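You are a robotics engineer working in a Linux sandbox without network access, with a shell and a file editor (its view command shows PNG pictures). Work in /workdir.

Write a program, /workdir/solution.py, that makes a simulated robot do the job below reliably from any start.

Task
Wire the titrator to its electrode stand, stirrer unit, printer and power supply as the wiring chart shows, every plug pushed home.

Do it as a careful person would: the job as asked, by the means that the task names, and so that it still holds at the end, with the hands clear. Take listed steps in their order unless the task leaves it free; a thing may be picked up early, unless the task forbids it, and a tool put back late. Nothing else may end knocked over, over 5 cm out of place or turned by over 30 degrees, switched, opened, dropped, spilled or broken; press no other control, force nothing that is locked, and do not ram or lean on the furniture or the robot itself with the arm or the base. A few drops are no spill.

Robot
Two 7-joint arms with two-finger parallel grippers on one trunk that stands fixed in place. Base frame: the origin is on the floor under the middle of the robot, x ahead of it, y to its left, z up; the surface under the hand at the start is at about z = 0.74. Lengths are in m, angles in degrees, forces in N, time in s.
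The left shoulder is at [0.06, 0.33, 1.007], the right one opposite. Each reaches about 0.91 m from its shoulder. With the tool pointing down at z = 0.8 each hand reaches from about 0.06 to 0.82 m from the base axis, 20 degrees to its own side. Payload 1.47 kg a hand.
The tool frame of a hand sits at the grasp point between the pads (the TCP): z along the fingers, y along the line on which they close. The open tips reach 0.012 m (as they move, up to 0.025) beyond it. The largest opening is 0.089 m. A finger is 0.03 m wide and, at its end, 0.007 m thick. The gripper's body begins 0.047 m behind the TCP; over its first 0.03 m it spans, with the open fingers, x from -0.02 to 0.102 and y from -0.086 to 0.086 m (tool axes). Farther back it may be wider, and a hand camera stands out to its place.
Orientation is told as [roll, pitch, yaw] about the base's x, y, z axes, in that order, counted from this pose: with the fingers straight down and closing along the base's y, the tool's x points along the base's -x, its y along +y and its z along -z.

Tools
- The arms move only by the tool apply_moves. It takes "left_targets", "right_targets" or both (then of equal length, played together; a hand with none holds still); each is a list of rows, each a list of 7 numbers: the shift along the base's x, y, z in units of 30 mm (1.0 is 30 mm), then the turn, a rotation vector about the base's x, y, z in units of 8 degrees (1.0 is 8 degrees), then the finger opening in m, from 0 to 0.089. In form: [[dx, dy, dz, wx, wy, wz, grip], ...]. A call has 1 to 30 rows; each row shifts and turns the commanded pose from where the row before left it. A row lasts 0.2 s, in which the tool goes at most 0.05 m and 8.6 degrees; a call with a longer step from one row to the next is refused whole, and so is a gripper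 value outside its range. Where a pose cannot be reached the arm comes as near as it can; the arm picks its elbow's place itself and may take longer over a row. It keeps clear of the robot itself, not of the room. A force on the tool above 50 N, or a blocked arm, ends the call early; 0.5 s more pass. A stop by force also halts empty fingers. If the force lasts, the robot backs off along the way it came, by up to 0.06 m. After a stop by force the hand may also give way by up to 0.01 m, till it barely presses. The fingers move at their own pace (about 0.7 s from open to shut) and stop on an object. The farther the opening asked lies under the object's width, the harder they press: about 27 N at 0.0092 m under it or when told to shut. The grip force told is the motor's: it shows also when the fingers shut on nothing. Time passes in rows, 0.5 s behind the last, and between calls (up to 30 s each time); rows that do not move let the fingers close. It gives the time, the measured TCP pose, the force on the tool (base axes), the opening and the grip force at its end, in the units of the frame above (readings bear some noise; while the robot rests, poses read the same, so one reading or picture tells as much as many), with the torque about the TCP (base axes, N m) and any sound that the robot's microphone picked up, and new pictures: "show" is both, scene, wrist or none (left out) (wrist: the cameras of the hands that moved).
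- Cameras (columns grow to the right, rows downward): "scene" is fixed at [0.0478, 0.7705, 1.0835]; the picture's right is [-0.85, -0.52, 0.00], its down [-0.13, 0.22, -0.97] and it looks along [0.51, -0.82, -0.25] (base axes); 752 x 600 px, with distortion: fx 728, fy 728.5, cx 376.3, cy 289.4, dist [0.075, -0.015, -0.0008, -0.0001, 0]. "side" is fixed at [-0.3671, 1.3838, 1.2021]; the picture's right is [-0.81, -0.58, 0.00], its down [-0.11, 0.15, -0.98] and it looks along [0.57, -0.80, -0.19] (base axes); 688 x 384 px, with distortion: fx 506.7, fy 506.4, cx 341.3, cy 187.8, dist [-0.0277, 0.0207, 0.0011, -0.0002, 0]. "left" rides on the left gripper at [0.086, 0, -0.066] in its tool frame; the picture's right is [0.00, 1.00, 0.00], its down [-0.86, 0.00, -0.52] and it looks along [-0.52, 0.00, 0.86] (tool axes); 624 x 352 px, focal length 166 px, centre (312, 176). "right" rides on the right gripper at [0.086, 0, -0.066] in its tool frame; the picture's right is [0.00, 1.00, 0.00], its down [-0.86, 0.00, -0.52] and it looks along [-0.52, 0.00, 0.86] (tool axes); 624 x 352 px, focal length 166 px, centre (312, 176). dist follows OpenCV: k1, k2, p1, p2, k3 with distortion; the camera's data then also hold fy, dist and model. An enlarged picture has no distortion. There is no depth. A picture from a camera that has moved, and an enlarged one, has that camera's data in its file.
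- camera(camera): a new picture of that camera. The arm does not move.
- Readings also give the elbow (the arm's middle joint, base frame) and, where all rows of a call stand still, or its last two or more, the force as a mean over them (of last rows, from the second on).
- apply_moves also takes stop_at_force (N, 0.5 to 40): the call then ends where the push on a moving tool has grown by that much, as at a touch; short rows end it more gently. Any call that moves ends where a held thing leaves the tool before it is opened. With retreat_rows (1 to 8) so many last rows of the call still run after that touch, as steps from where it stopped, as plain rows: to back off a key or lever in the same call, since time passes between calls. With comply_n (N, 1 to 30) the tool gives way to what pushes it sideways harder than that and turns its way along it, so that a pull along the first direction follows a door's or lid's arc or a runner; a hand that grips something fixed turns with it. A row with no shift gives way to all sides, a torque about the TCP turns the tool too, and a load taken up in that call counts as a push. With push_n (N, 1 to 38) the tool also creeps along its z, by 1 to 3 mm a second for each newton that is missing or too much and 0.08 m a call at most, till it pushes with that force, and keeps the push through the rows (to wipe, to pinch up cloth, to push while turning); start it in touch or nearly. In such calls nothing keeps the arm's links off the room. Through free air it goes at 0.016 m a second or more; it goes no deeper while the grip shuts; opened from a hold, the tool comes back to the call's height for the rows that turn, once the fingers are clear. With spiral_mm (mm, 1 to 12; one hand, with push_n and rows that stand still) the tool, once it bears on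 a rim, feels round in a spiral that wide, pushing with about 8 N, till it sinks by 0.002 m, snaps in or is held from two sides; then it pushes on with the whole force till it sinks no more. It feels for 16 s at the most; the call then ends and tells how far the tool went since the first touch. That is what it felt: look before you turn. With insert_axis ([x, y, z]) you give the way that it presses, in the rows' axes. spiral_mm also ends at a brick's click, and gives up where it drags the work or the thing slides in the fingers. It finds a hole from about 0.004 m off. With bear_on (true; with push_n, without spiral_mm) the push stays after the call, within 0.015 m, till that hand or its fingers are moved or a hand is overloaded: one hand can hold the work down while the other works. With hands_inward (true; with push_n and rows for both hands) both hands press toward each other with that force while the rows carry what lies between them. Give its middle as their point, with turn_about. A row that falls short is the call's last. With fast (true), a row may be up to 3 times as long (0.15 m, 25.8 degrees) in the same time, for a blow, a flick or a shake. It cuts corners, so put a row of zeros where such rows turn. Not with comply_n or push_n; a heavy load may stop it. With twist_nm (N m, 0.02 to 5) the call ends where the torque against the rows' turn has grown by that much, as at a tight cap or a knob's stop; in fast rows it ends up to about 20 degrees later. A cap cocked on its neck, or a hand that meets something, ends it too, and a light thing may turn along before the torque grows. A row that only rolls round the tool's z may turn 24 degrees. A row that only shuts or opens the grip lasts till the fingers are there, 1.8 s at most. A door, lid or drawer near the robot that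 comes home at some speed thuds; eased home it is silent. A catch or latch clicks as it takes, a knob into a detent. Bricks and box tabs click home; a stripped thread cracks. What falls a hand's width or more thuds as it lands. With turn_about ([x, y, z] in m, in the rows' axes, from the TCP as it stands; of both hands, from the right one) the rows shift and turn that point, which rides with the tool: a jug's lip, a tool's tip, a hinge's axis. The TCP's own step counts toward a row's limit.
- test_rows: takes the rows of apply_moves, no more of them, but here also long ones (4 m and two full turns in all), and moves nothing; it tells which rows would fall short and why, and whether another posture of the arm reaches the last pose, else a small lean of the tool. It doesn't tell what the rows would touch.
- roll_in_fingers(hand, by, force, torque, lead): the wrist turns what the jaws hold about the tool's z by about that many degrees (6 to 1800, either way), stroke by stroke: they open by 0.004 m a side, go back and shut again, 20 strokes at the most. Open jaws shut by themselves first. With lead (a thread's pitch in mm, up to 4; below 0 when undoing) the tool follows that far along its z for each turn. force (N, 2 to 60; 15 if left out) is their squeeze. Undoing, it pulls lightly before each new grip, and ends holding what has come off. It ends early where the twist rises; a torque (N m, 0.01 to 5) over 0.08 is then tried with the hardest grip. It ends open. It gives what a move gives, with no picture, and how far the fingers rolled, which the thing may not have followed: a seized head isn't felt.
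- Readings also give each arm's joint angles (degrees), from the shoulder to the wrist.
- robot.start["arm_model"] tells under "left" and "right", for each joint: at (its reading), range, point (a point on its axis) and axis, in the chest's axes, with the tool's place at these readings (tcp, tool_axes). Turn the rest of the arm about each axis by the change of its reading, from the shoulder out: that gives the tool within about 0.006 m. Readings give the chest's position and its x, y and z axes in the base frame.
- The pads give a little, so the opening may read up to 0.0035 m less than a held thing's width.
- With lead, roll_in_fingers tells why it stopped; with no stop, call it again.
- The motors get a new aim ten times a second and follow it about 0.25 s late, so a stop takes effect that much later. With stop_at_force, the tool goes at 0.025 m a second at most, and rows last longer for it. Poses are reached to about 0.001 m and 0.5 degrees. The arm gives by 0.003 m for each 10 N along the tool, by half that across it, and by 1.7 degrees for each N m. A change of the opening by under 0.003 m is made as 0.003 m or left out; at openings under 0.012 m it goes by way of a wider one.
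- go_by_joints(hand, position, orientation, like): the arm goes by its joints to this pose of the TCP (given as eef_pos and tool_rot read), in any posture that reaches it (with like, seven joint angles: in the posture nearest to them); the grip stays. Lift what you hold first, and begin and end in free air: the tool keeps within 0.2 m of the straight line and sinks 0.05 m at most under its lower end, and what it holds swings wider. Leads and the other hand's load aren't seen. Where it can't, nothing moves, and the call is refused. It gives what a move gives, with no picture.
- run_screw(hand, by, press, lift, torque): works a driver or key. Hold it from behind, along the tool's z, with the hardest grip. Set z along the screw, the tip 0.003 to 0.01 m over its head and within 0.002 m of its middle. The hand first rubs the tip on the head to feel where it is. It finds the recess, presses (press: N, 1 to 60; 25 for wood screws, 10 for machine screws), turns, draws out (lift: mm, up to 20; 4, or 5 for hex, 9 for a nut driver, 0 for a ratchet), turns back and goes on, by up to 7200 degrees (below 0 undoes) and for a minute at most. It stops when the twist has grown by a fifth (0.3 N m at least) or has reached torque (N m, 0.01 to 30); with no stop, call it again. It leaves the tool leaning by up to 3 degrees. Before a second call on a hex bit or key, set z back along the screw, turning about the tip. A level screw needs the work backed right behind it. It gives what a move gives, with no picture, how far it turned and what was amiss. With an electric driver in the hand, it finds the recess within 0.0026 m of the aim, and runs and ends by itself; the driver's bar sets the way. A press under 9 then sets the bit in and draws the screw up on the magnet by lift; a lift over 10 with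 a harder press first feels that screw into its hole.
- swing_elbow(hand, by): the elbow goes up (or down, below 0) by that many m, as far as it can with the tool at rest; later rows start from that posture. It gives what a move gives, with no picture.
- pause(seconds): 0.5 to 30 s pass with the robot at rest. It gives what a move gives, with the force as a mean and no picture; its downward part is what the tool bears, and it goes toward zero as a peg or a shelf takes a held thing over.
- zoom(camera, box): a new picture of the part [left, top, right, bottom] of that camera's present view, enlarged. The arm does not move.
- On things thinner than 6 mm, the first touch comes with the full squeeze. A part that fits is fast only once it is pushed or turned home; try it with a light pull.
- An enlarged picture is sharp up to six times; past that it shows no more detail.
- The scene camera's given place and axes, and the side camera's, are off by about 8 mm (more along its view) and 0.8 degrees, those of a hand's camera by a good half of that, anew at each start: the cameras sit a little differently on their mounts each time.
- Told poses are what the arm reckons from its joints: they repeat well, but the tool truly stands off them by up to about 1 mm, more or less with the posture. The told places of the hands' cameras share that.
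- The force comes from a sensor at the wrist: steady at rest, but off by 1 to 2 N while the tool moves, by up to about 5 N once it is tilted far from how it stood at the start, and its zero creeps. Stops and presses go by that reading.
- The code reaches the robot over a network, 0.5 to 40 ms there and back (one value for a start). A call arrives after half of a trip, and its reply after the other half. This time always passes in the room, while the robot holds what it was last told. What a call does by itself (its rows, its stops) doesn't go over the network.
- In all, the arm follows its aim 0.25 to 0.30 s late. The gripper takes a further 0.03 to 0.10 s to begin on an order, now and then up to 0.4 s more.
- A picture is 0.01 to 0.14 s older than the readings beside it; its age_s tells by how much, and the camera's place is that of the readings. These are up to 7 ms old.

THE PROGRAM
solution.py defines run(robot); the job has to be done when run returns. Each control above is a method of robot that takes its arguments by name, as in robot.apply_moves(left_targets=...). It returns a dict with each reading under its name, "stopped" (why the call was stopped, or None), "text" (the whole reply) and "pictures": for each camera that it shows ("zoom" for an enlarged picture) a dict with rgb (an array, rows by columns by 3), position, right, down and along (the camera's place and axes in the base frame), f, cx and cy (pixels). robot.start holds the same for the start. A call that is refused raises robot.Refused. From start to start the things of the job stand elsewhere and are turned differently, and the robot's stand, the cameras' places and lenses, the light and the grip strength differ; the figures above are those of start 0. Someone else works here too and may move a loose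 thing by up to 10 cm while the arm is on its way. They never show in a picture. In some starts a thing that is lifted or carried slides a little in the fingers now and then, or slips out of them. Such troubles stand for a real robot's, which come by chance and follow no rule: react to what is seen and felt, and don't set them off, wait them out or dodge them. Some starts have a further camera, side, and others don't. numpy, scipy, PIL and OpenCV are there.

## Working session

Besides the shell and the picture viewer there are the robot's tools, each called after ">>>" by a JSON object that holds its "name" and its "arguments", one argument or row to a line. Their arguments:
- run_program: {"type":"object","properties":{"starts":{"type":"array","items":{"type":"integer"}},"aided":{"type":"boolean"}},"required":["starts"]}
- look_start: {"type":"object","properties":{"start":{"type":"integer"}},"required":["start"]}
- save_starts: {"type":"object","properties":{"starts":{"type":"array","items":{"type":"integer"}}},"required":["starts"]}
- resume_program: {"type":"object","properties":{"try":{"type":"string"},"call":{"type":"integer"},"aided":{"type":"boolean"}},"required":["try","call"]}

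Start 0 reads:
time: 0.0
left_eef_pos: [0.3655, 0.14, 1.111]
left_tool_rot: [0.0, 0.1, 0.1]
left_force: [0.0, 0.0, 0.0]
left_ft_torque: [0.0, 0.0, 0.0]
left_grip_width: 0.0888
left_gripper_force: 0.1
left_joint angles: [60.3, -24.3, -21.7, 114.8, -8.7, 88.0, -139.2]
left_elbow: [0.0389, 0.4063, 1.2941]
right_eef_pos: [0.4106, -0.2134, 1.0246]
right_tool_rot: [0.0, 0.0, 0.0]
right_force: [0.0, 0.0, 0.0]
right_ft_torque: [0.0, 0.0, 0.0]
right_grip_width: 0.0888
right_gripper_force: 0.1
right_joint angles: [78.6, -34.6, -47.6, 127.1, -25.3, 78.9, -138.3]
right_elbow: [0.0711, -0.472, 1.2679]
chest position: [-0.0, -0.0001, 1.007]
chest axes: [[1.0, 0.0004, 0.0], [-0.0004, 1.0, 0.0], [0.0, 0.0, 1.0]]
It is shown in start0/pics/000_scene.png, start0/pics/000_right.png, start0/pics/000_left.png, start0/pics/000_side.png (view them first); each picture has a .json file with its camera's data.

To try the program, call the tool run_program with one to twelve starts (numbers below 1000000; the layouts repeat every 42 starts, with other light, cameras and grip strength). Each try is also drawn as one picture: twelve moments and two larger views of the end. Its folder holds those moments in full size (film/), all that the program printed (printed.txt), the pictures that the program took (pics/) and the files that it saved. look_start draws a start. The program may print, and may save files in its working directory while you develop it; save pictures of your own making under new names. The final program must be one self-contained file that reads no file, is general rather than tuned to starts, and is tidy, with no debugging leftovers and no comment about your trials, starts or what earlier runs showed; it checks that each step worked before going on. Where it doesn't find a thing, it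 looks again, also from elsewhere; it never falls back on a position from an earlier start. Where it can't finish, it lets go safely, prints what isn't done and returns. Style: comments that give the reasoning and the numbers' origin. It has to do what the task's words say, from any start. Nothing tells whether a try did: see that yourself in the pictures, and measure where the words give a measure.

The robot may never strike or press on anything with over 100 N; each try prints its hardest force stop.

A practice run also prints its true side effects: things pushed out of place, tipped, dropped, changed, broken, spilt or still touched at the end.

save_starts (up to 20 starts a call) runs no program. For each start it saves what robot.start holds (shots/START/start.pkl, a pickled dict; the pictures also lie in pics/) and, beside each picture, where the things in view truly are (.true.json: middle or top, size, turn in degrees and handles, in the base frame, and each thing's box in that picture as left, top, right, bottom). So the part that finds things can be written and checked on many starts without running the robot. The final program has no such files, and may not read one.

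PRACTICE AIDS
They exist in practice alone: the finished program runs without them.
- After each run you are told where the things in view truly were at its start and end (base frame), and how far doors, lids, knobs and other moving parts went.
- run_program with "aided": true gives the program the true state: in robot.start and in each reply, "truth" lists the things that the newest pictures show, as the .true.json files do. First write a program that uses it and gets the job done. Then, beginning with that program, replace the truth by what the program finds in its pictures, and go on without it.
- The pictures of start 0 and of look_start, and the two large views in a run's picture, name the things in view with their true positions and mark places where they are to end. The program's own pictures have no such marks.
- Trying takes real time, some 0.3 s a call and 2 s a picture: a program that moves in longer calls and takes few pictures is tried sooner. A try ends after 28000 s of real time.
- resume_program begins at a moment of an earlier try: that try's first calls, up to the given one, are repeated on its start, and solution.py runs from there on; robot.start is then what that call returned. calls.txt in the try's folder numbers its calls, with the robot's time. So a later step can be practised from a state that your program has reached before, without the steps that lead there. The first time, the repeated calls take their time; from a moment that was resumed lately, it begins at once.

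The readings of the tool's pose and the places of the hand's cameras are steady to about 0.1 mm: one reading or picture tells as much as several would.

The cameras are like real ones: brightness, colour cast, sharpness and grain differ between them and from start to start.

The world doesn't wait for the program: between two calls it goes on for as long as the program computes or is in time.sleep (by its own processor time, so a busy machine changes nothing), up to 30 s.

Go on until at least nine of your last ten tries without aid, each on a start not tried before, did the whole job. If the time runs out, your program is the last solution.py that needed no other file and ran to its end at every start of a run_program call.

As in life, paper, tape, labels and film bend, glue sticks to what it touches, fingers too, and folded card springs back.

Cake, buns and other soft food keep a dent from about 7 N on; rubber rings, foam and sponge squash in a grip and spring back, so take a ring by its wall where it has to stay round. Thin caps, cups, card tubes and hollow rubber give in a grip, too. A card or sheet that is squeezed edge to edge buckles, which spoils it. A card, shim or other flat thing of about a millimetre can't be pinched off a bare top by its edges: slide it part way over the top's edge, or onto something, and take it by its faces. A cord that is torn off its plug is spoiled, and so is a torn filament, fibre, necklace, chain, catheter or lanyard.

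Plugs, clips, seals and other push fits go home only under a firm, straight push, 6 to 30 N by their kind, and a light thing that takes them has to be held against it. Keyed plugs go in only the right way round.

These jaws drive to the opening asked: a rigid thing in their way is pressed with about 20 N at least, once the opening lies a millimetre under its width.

```bash
cd /workdir; ls -laR . | head -50; for f in start0/pics/*.json; do echo $f; cat $f; echo; done; nproc; free -g; python3 -c "import cv2, numpy, scipy; print(cv2.__version__, numpy.__version__, scipy.__version__)"; pip list 2>/dev/null
```

```text
.:
total 16
drwxr-xr-x  4 agent agent 4096 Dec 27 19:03 .
drwxr-xr-x 22 root  root  4096 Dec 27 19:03 ..
drwxr-xr-x  2 agent agent 4096 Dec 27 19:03 pics
drwxr-xr-x  3 agent agent 4096 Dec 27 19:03 start0

./pics:
total 8
drwxr-xr-x 2 agent agent 4096 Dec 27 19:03 .
drwxr-xr-x 4 agent agent 4096 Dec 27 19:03 ..

./start0:
total 12
drwxr-xr-x 3 agent agent 4096 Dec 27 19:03 .
drwxr-xr-x 4 agent agent 4096 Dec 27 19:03 ..
drwxr-xr-x 2 agent agent 4096 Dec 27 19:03 pics

./start0/pics:
total 1504
drwxr-xr-x 2 agent agent   4096 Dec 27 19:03 .
drwxr-xr-x 3 agent agent   4096 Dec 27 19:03 ..
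-rw-r--r-- 1 agent agent    197 Jan  1  1970 000_left.json
-rw-r--r-- 1 agent agent 278756 Jan  1  1970 000_left.png
-rw-r--r-- 1 agent agent    195 Jan  1  1970 000_right.json
-rw-r--r-- 1 agent agent 316478 Jan  1  1970 000_right.png
-rw-r--r-- 1 agent agent    277 Jan  1  1970 000_scene.json
-rw-r--r-- 1 agent agent 527650 Jan  1  1970 000_scene.png
-rw-r--r-- 1 agent agent    278 Jan  1  1970 000_side.json
-rw-r--r-- 1 agent agent 384217 Jan  1  1970 000_side.png
start0/pics/000_left.json
{"position": [0.2794, 0.1399, 1.1778], "right": [-0.0008, 1.0, -0.0008], "down": [0.8574, 0.0011, 0.5148], "along": [0.5148, -0.0002, -0.8574], "f": 166.2, "cx": 312.0, "cy": 176.0, "age_s": 0.131}
start0/pics/000_right.json
{"position": [0.3243, -0.2134, 1.0905], "right": [0.0004, 1.0, -0.0009], "down": [0.856, 0.0001, 0.5169], "along": [0.5169, -0.0009, -0.856], "f": 166.2, "cx": 312.0, "cy": 176.0, "age_s": 0.111}
start0/pics/000_scene.json
{"position": [0.0478, 0.7705, 1.0835], "right": [-0.8518, -0.5238, 0.0], "down": [-0.1327, 0.2158, -0.9674], "along": [0.5067, -0.8241, -0.2533], "f": 728.0, "cx": 376.3, "cy": 289.4, "fy": 728.5, "dist": [0.075, -0.015, -0.0008, -0.0001, 0], "model": "radial", "age_s": 0.114}
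start0/pics/000_side.json
{"position": [-0.3671, 1.3838, 1.2021], "right": [-0.8118, -0.584, 0.0], "down": [-0.1096, 0.1524, -0.9822], "along": [0.5736, -0.7973, -0.1877], "f": 506.7, "cx": 341.3, "cy": 187.8, "fy": 506.4, "dist": [-0.0277, 0.0207, 0.0011, -0.0002, 0], "model": "radial", "age_s": 0.105}
2
               total        used        free      shared  buff/cache   available
Mem:               3           0           3           0           0           3
Swap:              0           0           0
4.12.0 2.3.5 1.16.1
```

View /workdir/start0/pics/000_scene.png

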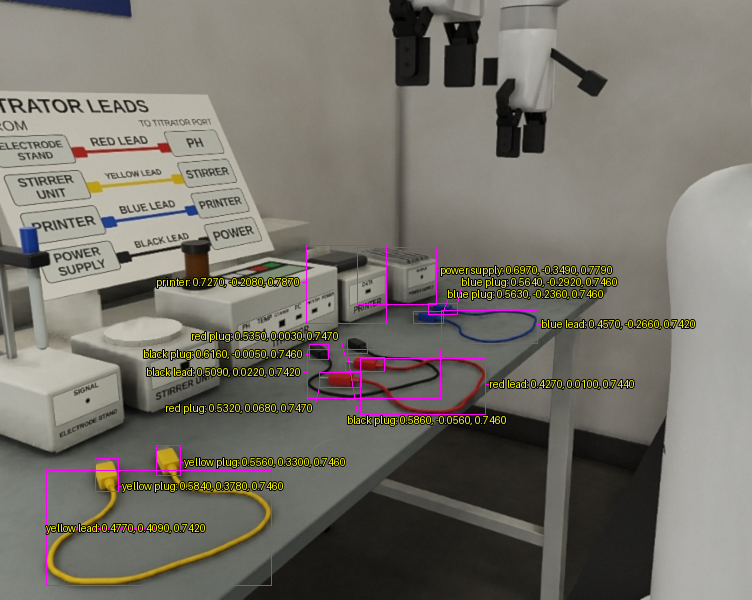

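View /workdir/start0/pics/000_right.png

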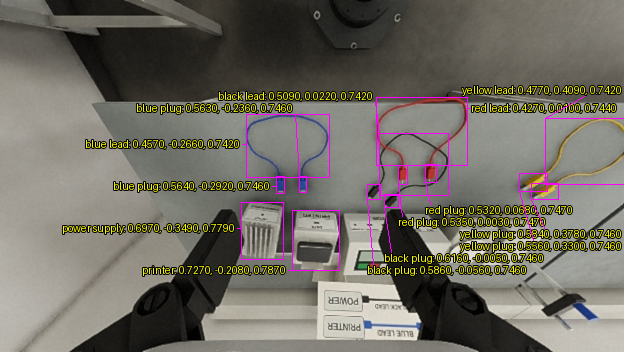

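View /workdir/start0/pics/000_left.png

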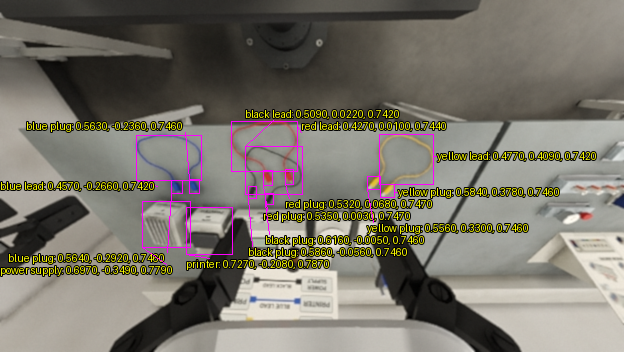

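View /workdir/start0/pics/000_side.png

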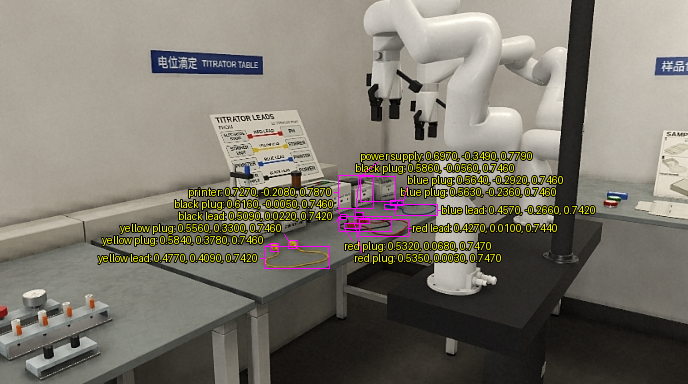

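>>> {"name": "save_starts", "arguments": {
  "starts": [0,1,2,3,4,5,6,7,8,9,10,11,12,13,14,15,16,17,18,19]
}}

```text
shots/0: start.pkl, pics/000_scene.true.json, pics/000_right.true.json, pics/000_left.true.json, pics/000_side.true.json
shots/1: start.pkl, pics/000_scene.true.json, pics/000_right.true.json, pics/000_left.true.json, pics/000_side.true.json
shots/2: start.pkl, pics/000_scene.true.json, pics/000_right.true.json, pics/000_left.true.json, pics/000_side.true.json
shots/3: start.pkl, pics/000_scene.true.json, pics/000_right.true.json, pics/000_left.true.json, pics/000_side.true.json
shots/4: start.pkl, pics/000_scene.true.json, pics/000_right.true.json, pics/000_left.true.json, pics/000_side.true.json
shots/5: start.pkl, pics/000_scene.true.json, pics/000_right.true.json, pics/000_left.true.json, pics/000_side.true.json
shots/6: start.pkl, pics/000_scene.true.json, pics/000_right.true.json, pics/000_left.true.json, pics/000_side.true.json
shots/7: start.pkl, pics/000_scene.true.json, pics/000_right.true.json, pics/000_left.true.json, pics/000_side.true.json
shots/8: start.pkl, pics/000_scene.true.json, pics/000_right.true.json, pics/000_left.true.json, pics/000_side.true.json
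shots/9: start.pkl, pics/000_scene.true.json, pics/000_right.true.json, pics/000_left.true.json, pics/000_side.true.json
shots/10: start.pkl, pics/000_scene.true.json, pics/000_right.true.json, pics/000_left.true.json, pics/000_side.true.json
shots/11: start.pkl, pics/000_scene.true.json, pics/000_right.true.json, pics/000_left.true.json, pics/000_side.true.json
shots/12: start.pkl, pics/000_scene.true.json, pics/000_right.true.json, pics/000_left.true.json, pics/000_side.true.json
shots/13: start.pkl, pics/000_scene.true.json, pics/000_right.true.json, pics/000_left.true.json, pics/000_side.true.json
shots/14: start.pkl, pics/000_scene.true.json, pics/000_right.true.json, pics/000_left.true.json, pics/000_side.true.json
shots/15: start.pkl, pics/000_scene.true.json, pics/000_right.true.json, pics/000_left.true.json, pics/000_side.true.json
shots/16: start.pkl, pics/000_scene.true.json, pics/000_right.true.json, pics/000_left.true.json, pics/000_side.true.json
shots/17: start.pkl, pics/000_scene.true.json, pics/000_right.true.json, pics/000_left.true.json, pics/000_side.true.json
shots/18: start.pkl, pics/000_scene.true.json, pics/000_right.true.json, pics/000_left.true.json, pics/000_side.true.json
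shots/19: start.pkl, pics/000_scene.true.json, pics/000_right.true.json, pics/000_left.true.json, pics/000_side.true.json
```

>>> {"name": "save_starts", "arguments": {
  "starts": [20,21,22,23,24,25,26,27,28,29,30,31,32,33,34,35,36,37,38,39]
}}

```text
shots/20: start.pkl, pics/000_scene.true.json, pics/000_right.true.json, pics/000_left.true.json, pics/000_side.true.json
shots/21: start.pkl, pics/000_scene.true.json, pics/000_right.true.json, pics/000_left.true.json, pics/000_side.true.json
shots/22: start.pkl, pics/000_scene.true.json, pics/000_right.true.json, pics/000_left.true.json, pics/000_side.true.json
shots/23: start.pkl, pics/000_scene.true.json, pics/000_right.true.json, pics/000_left.true.json, pics/000_side.true.json
shots/24: start.pkl, pics/000_scene.true.json, pics/000_right.true.json, pics/000_left.true.json, pics/000_side.true.json
shots/25: start.pkl, pics/000_scene.true.json, pics/000_right.true.json, pics/000_left.true.json, pics/000_side.true.json
shots/26: start.pkl, pics/000_scene.true.json, pics/000_right.true.json, pics/000_left.true.json, pics/000_side.true.json
shots/27: start.pkl, pics/000_scene.true.json, pics/000_right.true.json, pics/000_left.true.json, pics/000_side.true.json
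shots/28: start.pkl, pics/000_scene.true.json, pics/000_right.true.json, pics/000_left.true.json, pics/000_side.true.json
shots/29: start.pkl, pics/000_scene.true.json, pics/000_right.true.json, pics/000_left.true.json, pics/000_side.true.json
shots/30: start.pkl, pics/000_scene.true.json, pics/000_right.true.json, pics/000_left.true.json, pics/000_side.true.json
shots/31: start.pkl, pics/000_scene.true.json, pics/000_right.true.json, pics/000_left.true.json, pics/000_side.true.json
shots/32: start.pkl, pics/000_scene.true.json, pics/000_right.true.json, pics/000_left.true.json, pics/000_side.true.json
shots/33: start.pkl, pics/000_scene.true.json, pics/000_right.true.json, pics/000_left.true.json, pics/000_side.true.json
shots/34: start.pkl, pics/000_scene.true.json, pics/000_right.true.json, pics/000_left.true.json, pics/000_side.true.json
shots/35: start.pkl, pics/000_scene.true.json, pics/000_right.true.json, pics/000_left.true.json, pics/000_side.true.json
shots/36: start.pkl, pics/000_scene.true.json, pics/000_right.true.json, pics/000_left.true.json, pics/000_side.true.json
shots/37: start.pkl, pics/000_scene.true.json, pics/000_right.true.json, pics/000_left.true.json, pics/000_side.true.json
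shots/38: start.pkl, pics/000_scene.true.json, pics/000_right.true.json, pics/000_left.true.json, pics/000_side.true.json
shots/39: start.pkl, pics/000_scene.true.json, pics/000_right.true.json, pics/000_left.true.json, pics/000_side.true.json
```

```bash
cd /workdir; ls -R shots/0; cat shots/0/pics/000_scene.true.json; echo; cat shots/0/pics/000_left.true.json; python3 -c "
import pickle
d=pickle.load(open('shots/0/start.pkl','rb'))
for k,v in d.items():
    if k=='pictures':
        for c,p in v.items():
            print(c,{a:(b if a!='rgb' else b.shape) for a,b in p.items()})
    else: print(k,repr(v))
"
```

```text
shots/0:
pics
start.pkl

shots/0/pics:
000_left.json
000_left.png
000_left.true.json
000_right.json
000_right.png
000_right.true.json
000_scene.json
000_scene.png
000_scene.true.json
000_side.json
000_side.png
000_side.true.json
{"time_s": 0.0, "things": [{"name": "red lead", "centre": [0.427, 0.01, 0.744], "corners": [[0.381, 0.08, 0.742], [0.401, -0.072, 0.743], [0.462, -0.059, 0.746], [0.507, 0.061, 0.748]], "top_z": 0.748, "box": [360, 358, 485, 414]}, {"name": "red plug", "centre": [0.532, 0.068, 0.747], "size": [0.016, 0.013, 0.054], "yaw": -74.0, "tilt": 87, "foot_top_z": [0.739, 0.755], "box": [319, 372, 361, 387]}, {"name": "red plug", "centre": [0.535, 0.003, 0.747], "size": [0.016, 0.013, 0.054], "yaw": -76.0, "tilt": 90, "foot_top_z": [0.74, 0.753], "box": [345, 357, 384, 371]}, {"name": "yellow lead", "centre": [0.477, 0.409, 0.742], "corners": [[0.411, 0.357, 0.742], [0.535, 0.343, 0.746], [0.563, 0.391, 0.746], [0.478, 0.488, 0.742]], "top_z": 0.746, "box": [46, 470, 271, 585]}, {"name": "yellow plug", "centre": [0.584, 0.378, 0.746], "size": [0.016, 0.013, 0.053], "yaw": -121.0, "tilt": 90, "foot_top_z": [0.74, 0.753], "box": [95, 458, 118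, 491]}, {"name": "yellow plug", "centre": [0.556, 0.33, 0.746], "size": [0.016, 0.013, 0.053], "yaw": -121.0, "tilt": 90, "foot_top_z": [0.74, 0.753], "box": [156, 445, 180, 475]}, {"name": "blue lead", "centre": [0.457, -0.266, 0.742], "corners": [[0.402, -0.282, 0.742], [0.453, -0.351, 0.742], [0.54, -0.236, 0.746], [0.443, -0.179, 0.742]], "top_z": 0.746, "box": [441, 310, 537, 343]}, {"name": "blue plug", "centre": [0.563, -0.236, 0.746], "size": [0.016, 0.013, 0.049], "yaw": -89.0, "tilt": 90, "foot_top_z": [0.74, 0.753], "box": [413, 311, 443, 323]}, {"name": "blue plug", "centre": [0.564, -0.292, 0.746], "size": [0.016, 0.013, 0.049], "yaw": -89.0, "tilt": 90, "foot_top_z": [0.74, 0.753], "box": [428, 303, 457, 314]}, {"name": "black lead", "centre": [0.509, 0.022, 0.742], "corners": [[0.438, -0.022, 0.742], [0.565, -0.047, 0.746], [0.597, 0.007, 0.746], [0.506, 0.101, 0.742]], "top_z": 0.746, "box": [307, 349, 440, 398]}, {"name": "black plug", "centre": [0.616, -0.005, 0.746], "size": [0.016, 0.013, 0.05], "yaw": -120.0, "tilt": 90, "foot_top_z": [0.74, 0.753], "box": [309, 344, 328, 359]}, {"name": "black plug", "centre": [0.586, -0.056, 0.746], "size": [0.016, 0.013, 0.05], "yaw": -114.0, "tilt": 90, "foot_top_z": [0.74, 0.753], "box": [347, 337, 367, 353]}, {"name": "printer", "centre": [0.727, -0.208, 0.787], "size": [0.11, 0.14, 0.095], "yaw": -96.0, "tilt": 0, "foot_top_z": [0.74, 0.835], "box": [306, 245, 386, 323]}, {"name": "power supply", "centre": [0.697, -0.349, 0.779], "size": [0.09, 0.14, 0.078], "yaw": -101.0, "tilt": 0, "foot_top_z": [0.74, 0.818], "box": [357, 247, 436, 304]}]}
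{"time_s": 0.0, "things": [{"name": "red lead", "centre": [0.427, 0.01, 0.744], "corners": [[0.381, 0.08, 0.742], [0.401, -0.072, 0.743], [0.462, -0.059, 0.746], [0.507, 0.061, 0.748]], "top_z": 0.748, "box": [231, 121, 297, 171]}, {"name": "red plug", "centre": [0.532, 0.068, 0.747], "size": [0.016, 0.013, 0.054], "yaw": -74.0, "tilt": 87, "foot_top_z": [0.739, 0.755], "box": [285, 169, 293, 184]}, {"name": "red plug", "centre": [0.535, 0.003, 0.747], "size": [0.016, 0.013, 0.054], "yaw": -76.0, "tilt": 90, "foot_top_z": [0.74, 0.753], "box": [263, 170, 272, 185]}, {"name": "yellow lead", "centre": [0.477, 0.409, 0.742], "corners": [[0.411, 0.357, 0.742], [0.535, 0.343, 0.746], [0.563, 0.391, 0.746], [0.478, 0.488, 0.742]], "top_z": 0.746, "box": [379, 134, 433, 184]}, {"name": "yellow plug", "centre": [0.584, 0.378, 0.746], "size": [0.016, 0.013, 0.053], "yaw": -121.0, "tilt": 90, "foot_top_z": [0.74, 0.753], "box": [380, 184, 394, 197]}, {"name": "yellow plug", "centre": [0.556, 0.33, 0.746], "size": [0.016, 0.013, 0.053], "yaw": -121.0, "tilt": 90, "foot_top_z": [0.74, 0.753], "box": [367, 176, 380, 189]}, {"name": "blue lead", "centre": [0.457, -0.266, 0.742], "corners": [[0.402, -0.282, 0.742], [0.453, -0.351, 0.742], [0.54, -0.236, 0.746], [0.443, -0.179, 0.742]], "top_z": 0.746, "box": [136, 135, 201, 180]}, {"name": "blue plug", "centre": [0.563, -0.236, 0.746], "size": [0.016, 0.013, 0.049], "yaw": -89.0, "tilt": 90, "foot_top_z": [0.74, 0.753], "box": [189, 179, 199, 193]}, {"name": "blue plug", "centre": [0.564, -0.292, 0.746], "size": [0.016, 0.013, 0.049], "yaw": -89.0, "tilt": 90, "foot_top_z": [0.74, 0.753], "box": [171, 180, 182, 193]}, {"name": "black lead", "centre": [0.509, 0.022, 0.742], "corners": [[0.438, -0.022, 0.742], [0.565, -0.047, 0.746], [0.597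, 0.007, 0.746], [0.506, 0.101, 0.742]], "top_z": 0.746, "box": [245, 146, 302, 194]}, {"name": "black plug", "centre": [0.616, -0.005, 0.746], "size": [0.016, 0.013, 0.05], "yaw": -120.0, "tilt": 90, "foot_top_z": [0.74, 0.753], "box": [265, 193, 273, 204]}, {"name": "black plug", "centre": [0.586, -0.056, 0.746], "size": [0.016, 0.013, 0.05], "yaw": -114.0, "tilt": 90, "foot_top_z": [0.74, 0.753], "box": [248, 186, 256, 198]}, {"name": "printer", "centre": [0.727, -0.208, 0.787], "size": [0.11, 0.14, 0.095], "yaw": -96.0, "tilt": 0, "foot_top_z": [0.74, 0.835], "box": [186, 207, 232, 254]}, {"name": "power supply", "centre": [0.697, -0.349, 0.779], "size": [0.09, 0.14, 0.078], "yaw": -101.0, "tilt": 0, "foot_top_z": [0.74, 0.818], "box": [142, 201, 190, 247]}]}stopped None
text 'time: 0.0\nleft_eef_pos: [0.3655, 0.14, 1.111]\nleft_tool_rot: [0.0, 0.1, 0.1]\nleft_force: [0.0, 0.0, 0.0]\nleft_ft_torque: [0.0, 0.0, 0.0]\nleft_grip_width: 0.0888\nleft_gripper_force: 0.1\nleft_joint angles: [60.3, -24.3, -21.7, 114.8, -8.7, 88.0, -139.2]\nleft_elbow: [0.0389, 0.4063, 1.2941]\nright_eef_pos: [0.4106, -0.2134, 1.0246]\nright_tool_rot: [0.0, 0.0, 0.0]\nright_force: [0.0, 0.0, 0.0]\nright_ft_torque: [0.0, 0.0, 0.0]\nright_grip_width: 0.0888\nright_gripper_force: 0.1\nright_joint angles: [78.6, -34.6, -47.6, 127.1, -25.3, 78.9, -138.3]\nright_elbow: [0.0711, -0.472, 1.2679]\nchest position: [-0.0, -0.0001, 1.007]\nchest axes: [[1.0, 0.0004, 0.0], [-0.0004, 1.0, 0.0], [0.0, 0.0, 1.0]]'
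time 0.0
left_eef_pos [0.3655, 0.14, 1.111]
left_tool_rot [0.0, 0.1, 0.1]
left_force [0.0, 0.0, 0.0]
left_ft_torque [0.0, 0.0, 0.0]
left_grip_width 0.0888
left_gripper_force 0.1
left_joint angles [60.3, -24.3, -21.7, 114.8, -8.7, 88.0, -139.2]
left_elbow [0.0389, 0.4063, 1.2941]
right_eef_pos [0.4106, -0.2134, 1.0246]
right_tool_rot [0.0, 0.0, 0.0]
right_force [0.0, 0.0, 0.0]
right_ft_torque [0.0, 0.0, 0.0]
right_grip_width 0.0888
right_gripper_force 0.1
right_joint angles [78.6, -34.6, -47.6, 127.1, -25.3, 78.9, -138.3]
right_elbow [0.0711, -0.472, 1.2679]
chest position [-0.0, -0.0001, 1.007]
chest axes [[1.0, 0.0004, 0.0], [-0.0004, 1.0, 0.0], [0.0, 0.0, 1.0]]
scene {'position': array([0.0478, 0.7705, 1.0835]), 'right': array([-0.8518, -0.5238,  0.    ]), 'down': array([-0.1327,  0.2158, -0.9674]), 'along': array([ 0.5067, -0.8241, -0.2533]), 'f': 728.0, 'cx': 376.3, 'cy': 289.4, 'fy': 728.5, 'dist': array([ 0.075 , -0.015 , -0.0008, -0.0001,  0.    ]), 'model': 'radial', 'age_s': 0.114, 'rgb': (600, 752, 3)}
right {'position': array([ 0.3243, -0.2134,  1.0905]), 'right': array([ 4.e-04,  1.e+00, -9.e-04]), 'down': array([8.560e-01, 1.000e-04, 5.169e-01]), 'along': array([ 0.5169, -0.0009, -0.856 ]), 'f': 166.2, 'cx': 312.0, 'cy': 176.0, 'age_s': 0.111, 'rgb': (352, 624, 3)}
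left {'position': array([0.2794, 0.1399, 1.1778]), 'right': array([-8.e-04,  1.e+00, -8.e-04]), 'down': array([0.8574, 0.0011, 0.5148]), 'along': array([ 5.148e-01, -2.000e-04, -8.574e-01]), 'f': 166.2, 'cx': 312.0, 'cy': 176.0, 'age_s': 0.131, 'rgb': (352, 624, 3)}
side {'position': array([-0.3671,  1.3838,  1.2021]), 'right': array([-0.8118, -0.584 ,  0.    ]), 'down': array([-0.1096,  0.1524, -0.9822]), 'along': array([ 0.5736, -0.7973, -0.1877]), 'f': 506.7, 'cx': 341.3, 'cy': 187.8, 'fy': 506.4, 'dist': array([-0.0277,  0.0207,  0.0011, -0.0002,  0.    ]), 'model': 'radial', 'age_s': 0.105, 'rgb': (384, 688, 3)}
arm_model {'left': {'at': [60.32, -24.26, -21.69, 114.85, -8.68, 88.03, -139.21], 'range': [[-175.0, 175.0], [-116.0, 118.0], [-175.0, 175.0], [-3.0, 181.0], [-175.0, 175.0], [-95.0, 178.0], [-175.0, 175.0]], 'point': [[0.06, 0.33, 0.0], [0.06, 0.33, 0.0], [0.0004, 0.4346, 0.2671], [0.0393, 0.4056, 0.2872], [0.3085, 0.1894, 0.3512], [0.3085, 0.1894, 0.3512], [0.3659, 0.1399, 0.254]], 'axis': [[0.0, 0.0, -1.0], [0.8688, 0.4951, 0.0], [0.2035, -0.357, -0.9117], [0.6405, 0.7528, -0.1518], [-0.7575, 0.6519, 0.0366], [0.6523, 0.758, -0.001], [0.0024, -0.0007, 1.0]], 'slides': [False, False, False, False, False, False, False], 'tcp': [0.3655, 0.14, 0.1042], 'tool_axes': [[-1.0, -0.0013, 0.0024], [-0.0013, 1.0, 0.0007], [-0.0024, 0.0007, -1.0]]}, 'right': {'at': [78.62, -34.58, -47.61, 127.1, -25.27, 78.94, -138.29], 'range': [[-175.0, 175.0], [-116.0, 118.0], [-175.0, 175.0], [-3.0, 181.0], [-175.0, 175.0], [-95.0, 178.0], [-175.0, 175.0]], 'point': [[0.06, -0.33, 0.0], [0.06, -0.33, 0.0], [0.0272, -0.493, 0.2412], [0.0709, -0.4721, 0.2613], [0.3539, -0.2641, 0.2645], [0.3539, -0.2641, 0.2645], [0.4106, -0.2135, 0.1675]], 'axis': [[0.0, 0.0, 1.0], [-0.9803, 0.1974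, 0.0], [-0.112, -0.5564, 0.8234], [-0.5409, 0.7292, 0.4192], [0.7325, 0.6533, -0.1915], [-0.6656, 0.7463, 0.0003], [0.0, 0.0004, -1.0]], 'slides': [False, False, False, False, False, False, False], 'tcp': [0.4106, -0.2134, 0.0177], 'tool_axes': [[-1.0, -0.0003, 0.0], [-0.0003, 1.0, 0.0004], [0.0, 0.0004, -1.0]]}}
```

>>> {"name": "save_starts", "arguments": {
  "starts": [40,41,42,43,44,45]
}}

```text
shots/40: start.pkl, pics/000_scene.true.json, pics/000_right.true.json, pics/000_left.true.json, pics/000_side.true.json
shots/41: start.pkl, pics/000_scene.true.json, pics/000_right.true.json, pics/000_left.true.json, pics/000_side.true.json
shots/42: start.pkl, pics/000_scene.true.json, pics/000_right.true.json, pics/000_left.true.json, pics/000_side.true.json
shots/43: start.pkl, pics/000_scene.true.json, pics/000_right.true.json, pics/000_left.true.json, pics/000_side.true.json
shots/44: start.pkl, pics/000_scene.true.json, pics/000_right.true.json, pics/000_left.true.json, pics/000_side.true.json
shots/45: start.pkl, pics/000_scene.true.json, pics/000_right.true.json, pics/000_left.true.json, pics/000_side.true.json
```

```bash
cd /workdir; mkdir -p v; cat > mont.py <<'EOF'
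import cv2, numpy as np, sys
def montage(paths, cols, out, scale=1.0, crop=None, labels=None):
    ims=[]
    for i,p in enumerate(paths):
        im=cv2.imread(p) if isinstance(p,str) else p
        if im is None: im=np.zeros((100,100,3),np.uint8)
        if crop: im=im[crop[1]:crop[3],crop[0]:crop[2]]
        im=cv2.resize(im,None,fx=scale,fy=scale,interpolation=cv2.INTER_AREA if scale<1 else cv2.INTER_CUBIC)
        lab=labels[i] if labels else (p[-28:] if isinstance(p,str) else str(i))
        cv2.putText(im,str(lab),(4,16),0,0.5,(0,255,255),1)
        ims.append(im)
    h=max(i.shape[0] for i in ims); w=max(i.shape[1] for i in ims)
    rows=(len(ims)+cols-1)//cols
    M=np.zeros((rows*h,cols*w,3),np.uint8)
    for k,im in enumerate(ims):
        M[k//cols*h:k//cols*h+im.shape[0],k%cols*w:k%cols*w+im.shape[1]]=im
    cv2.imwrite(out,M)
EOF
python3 -c "
from mont import *
montage([f'shots/{i}/pics/000_scene.png' for i in range(0,9)],3,'v/m1.png',0.8)
montage([f'shots/{i}/pics/000_scene.png' for i in range(9,18)],3,'v/m2.png',0.8)
"
```

```text
(no output)
```

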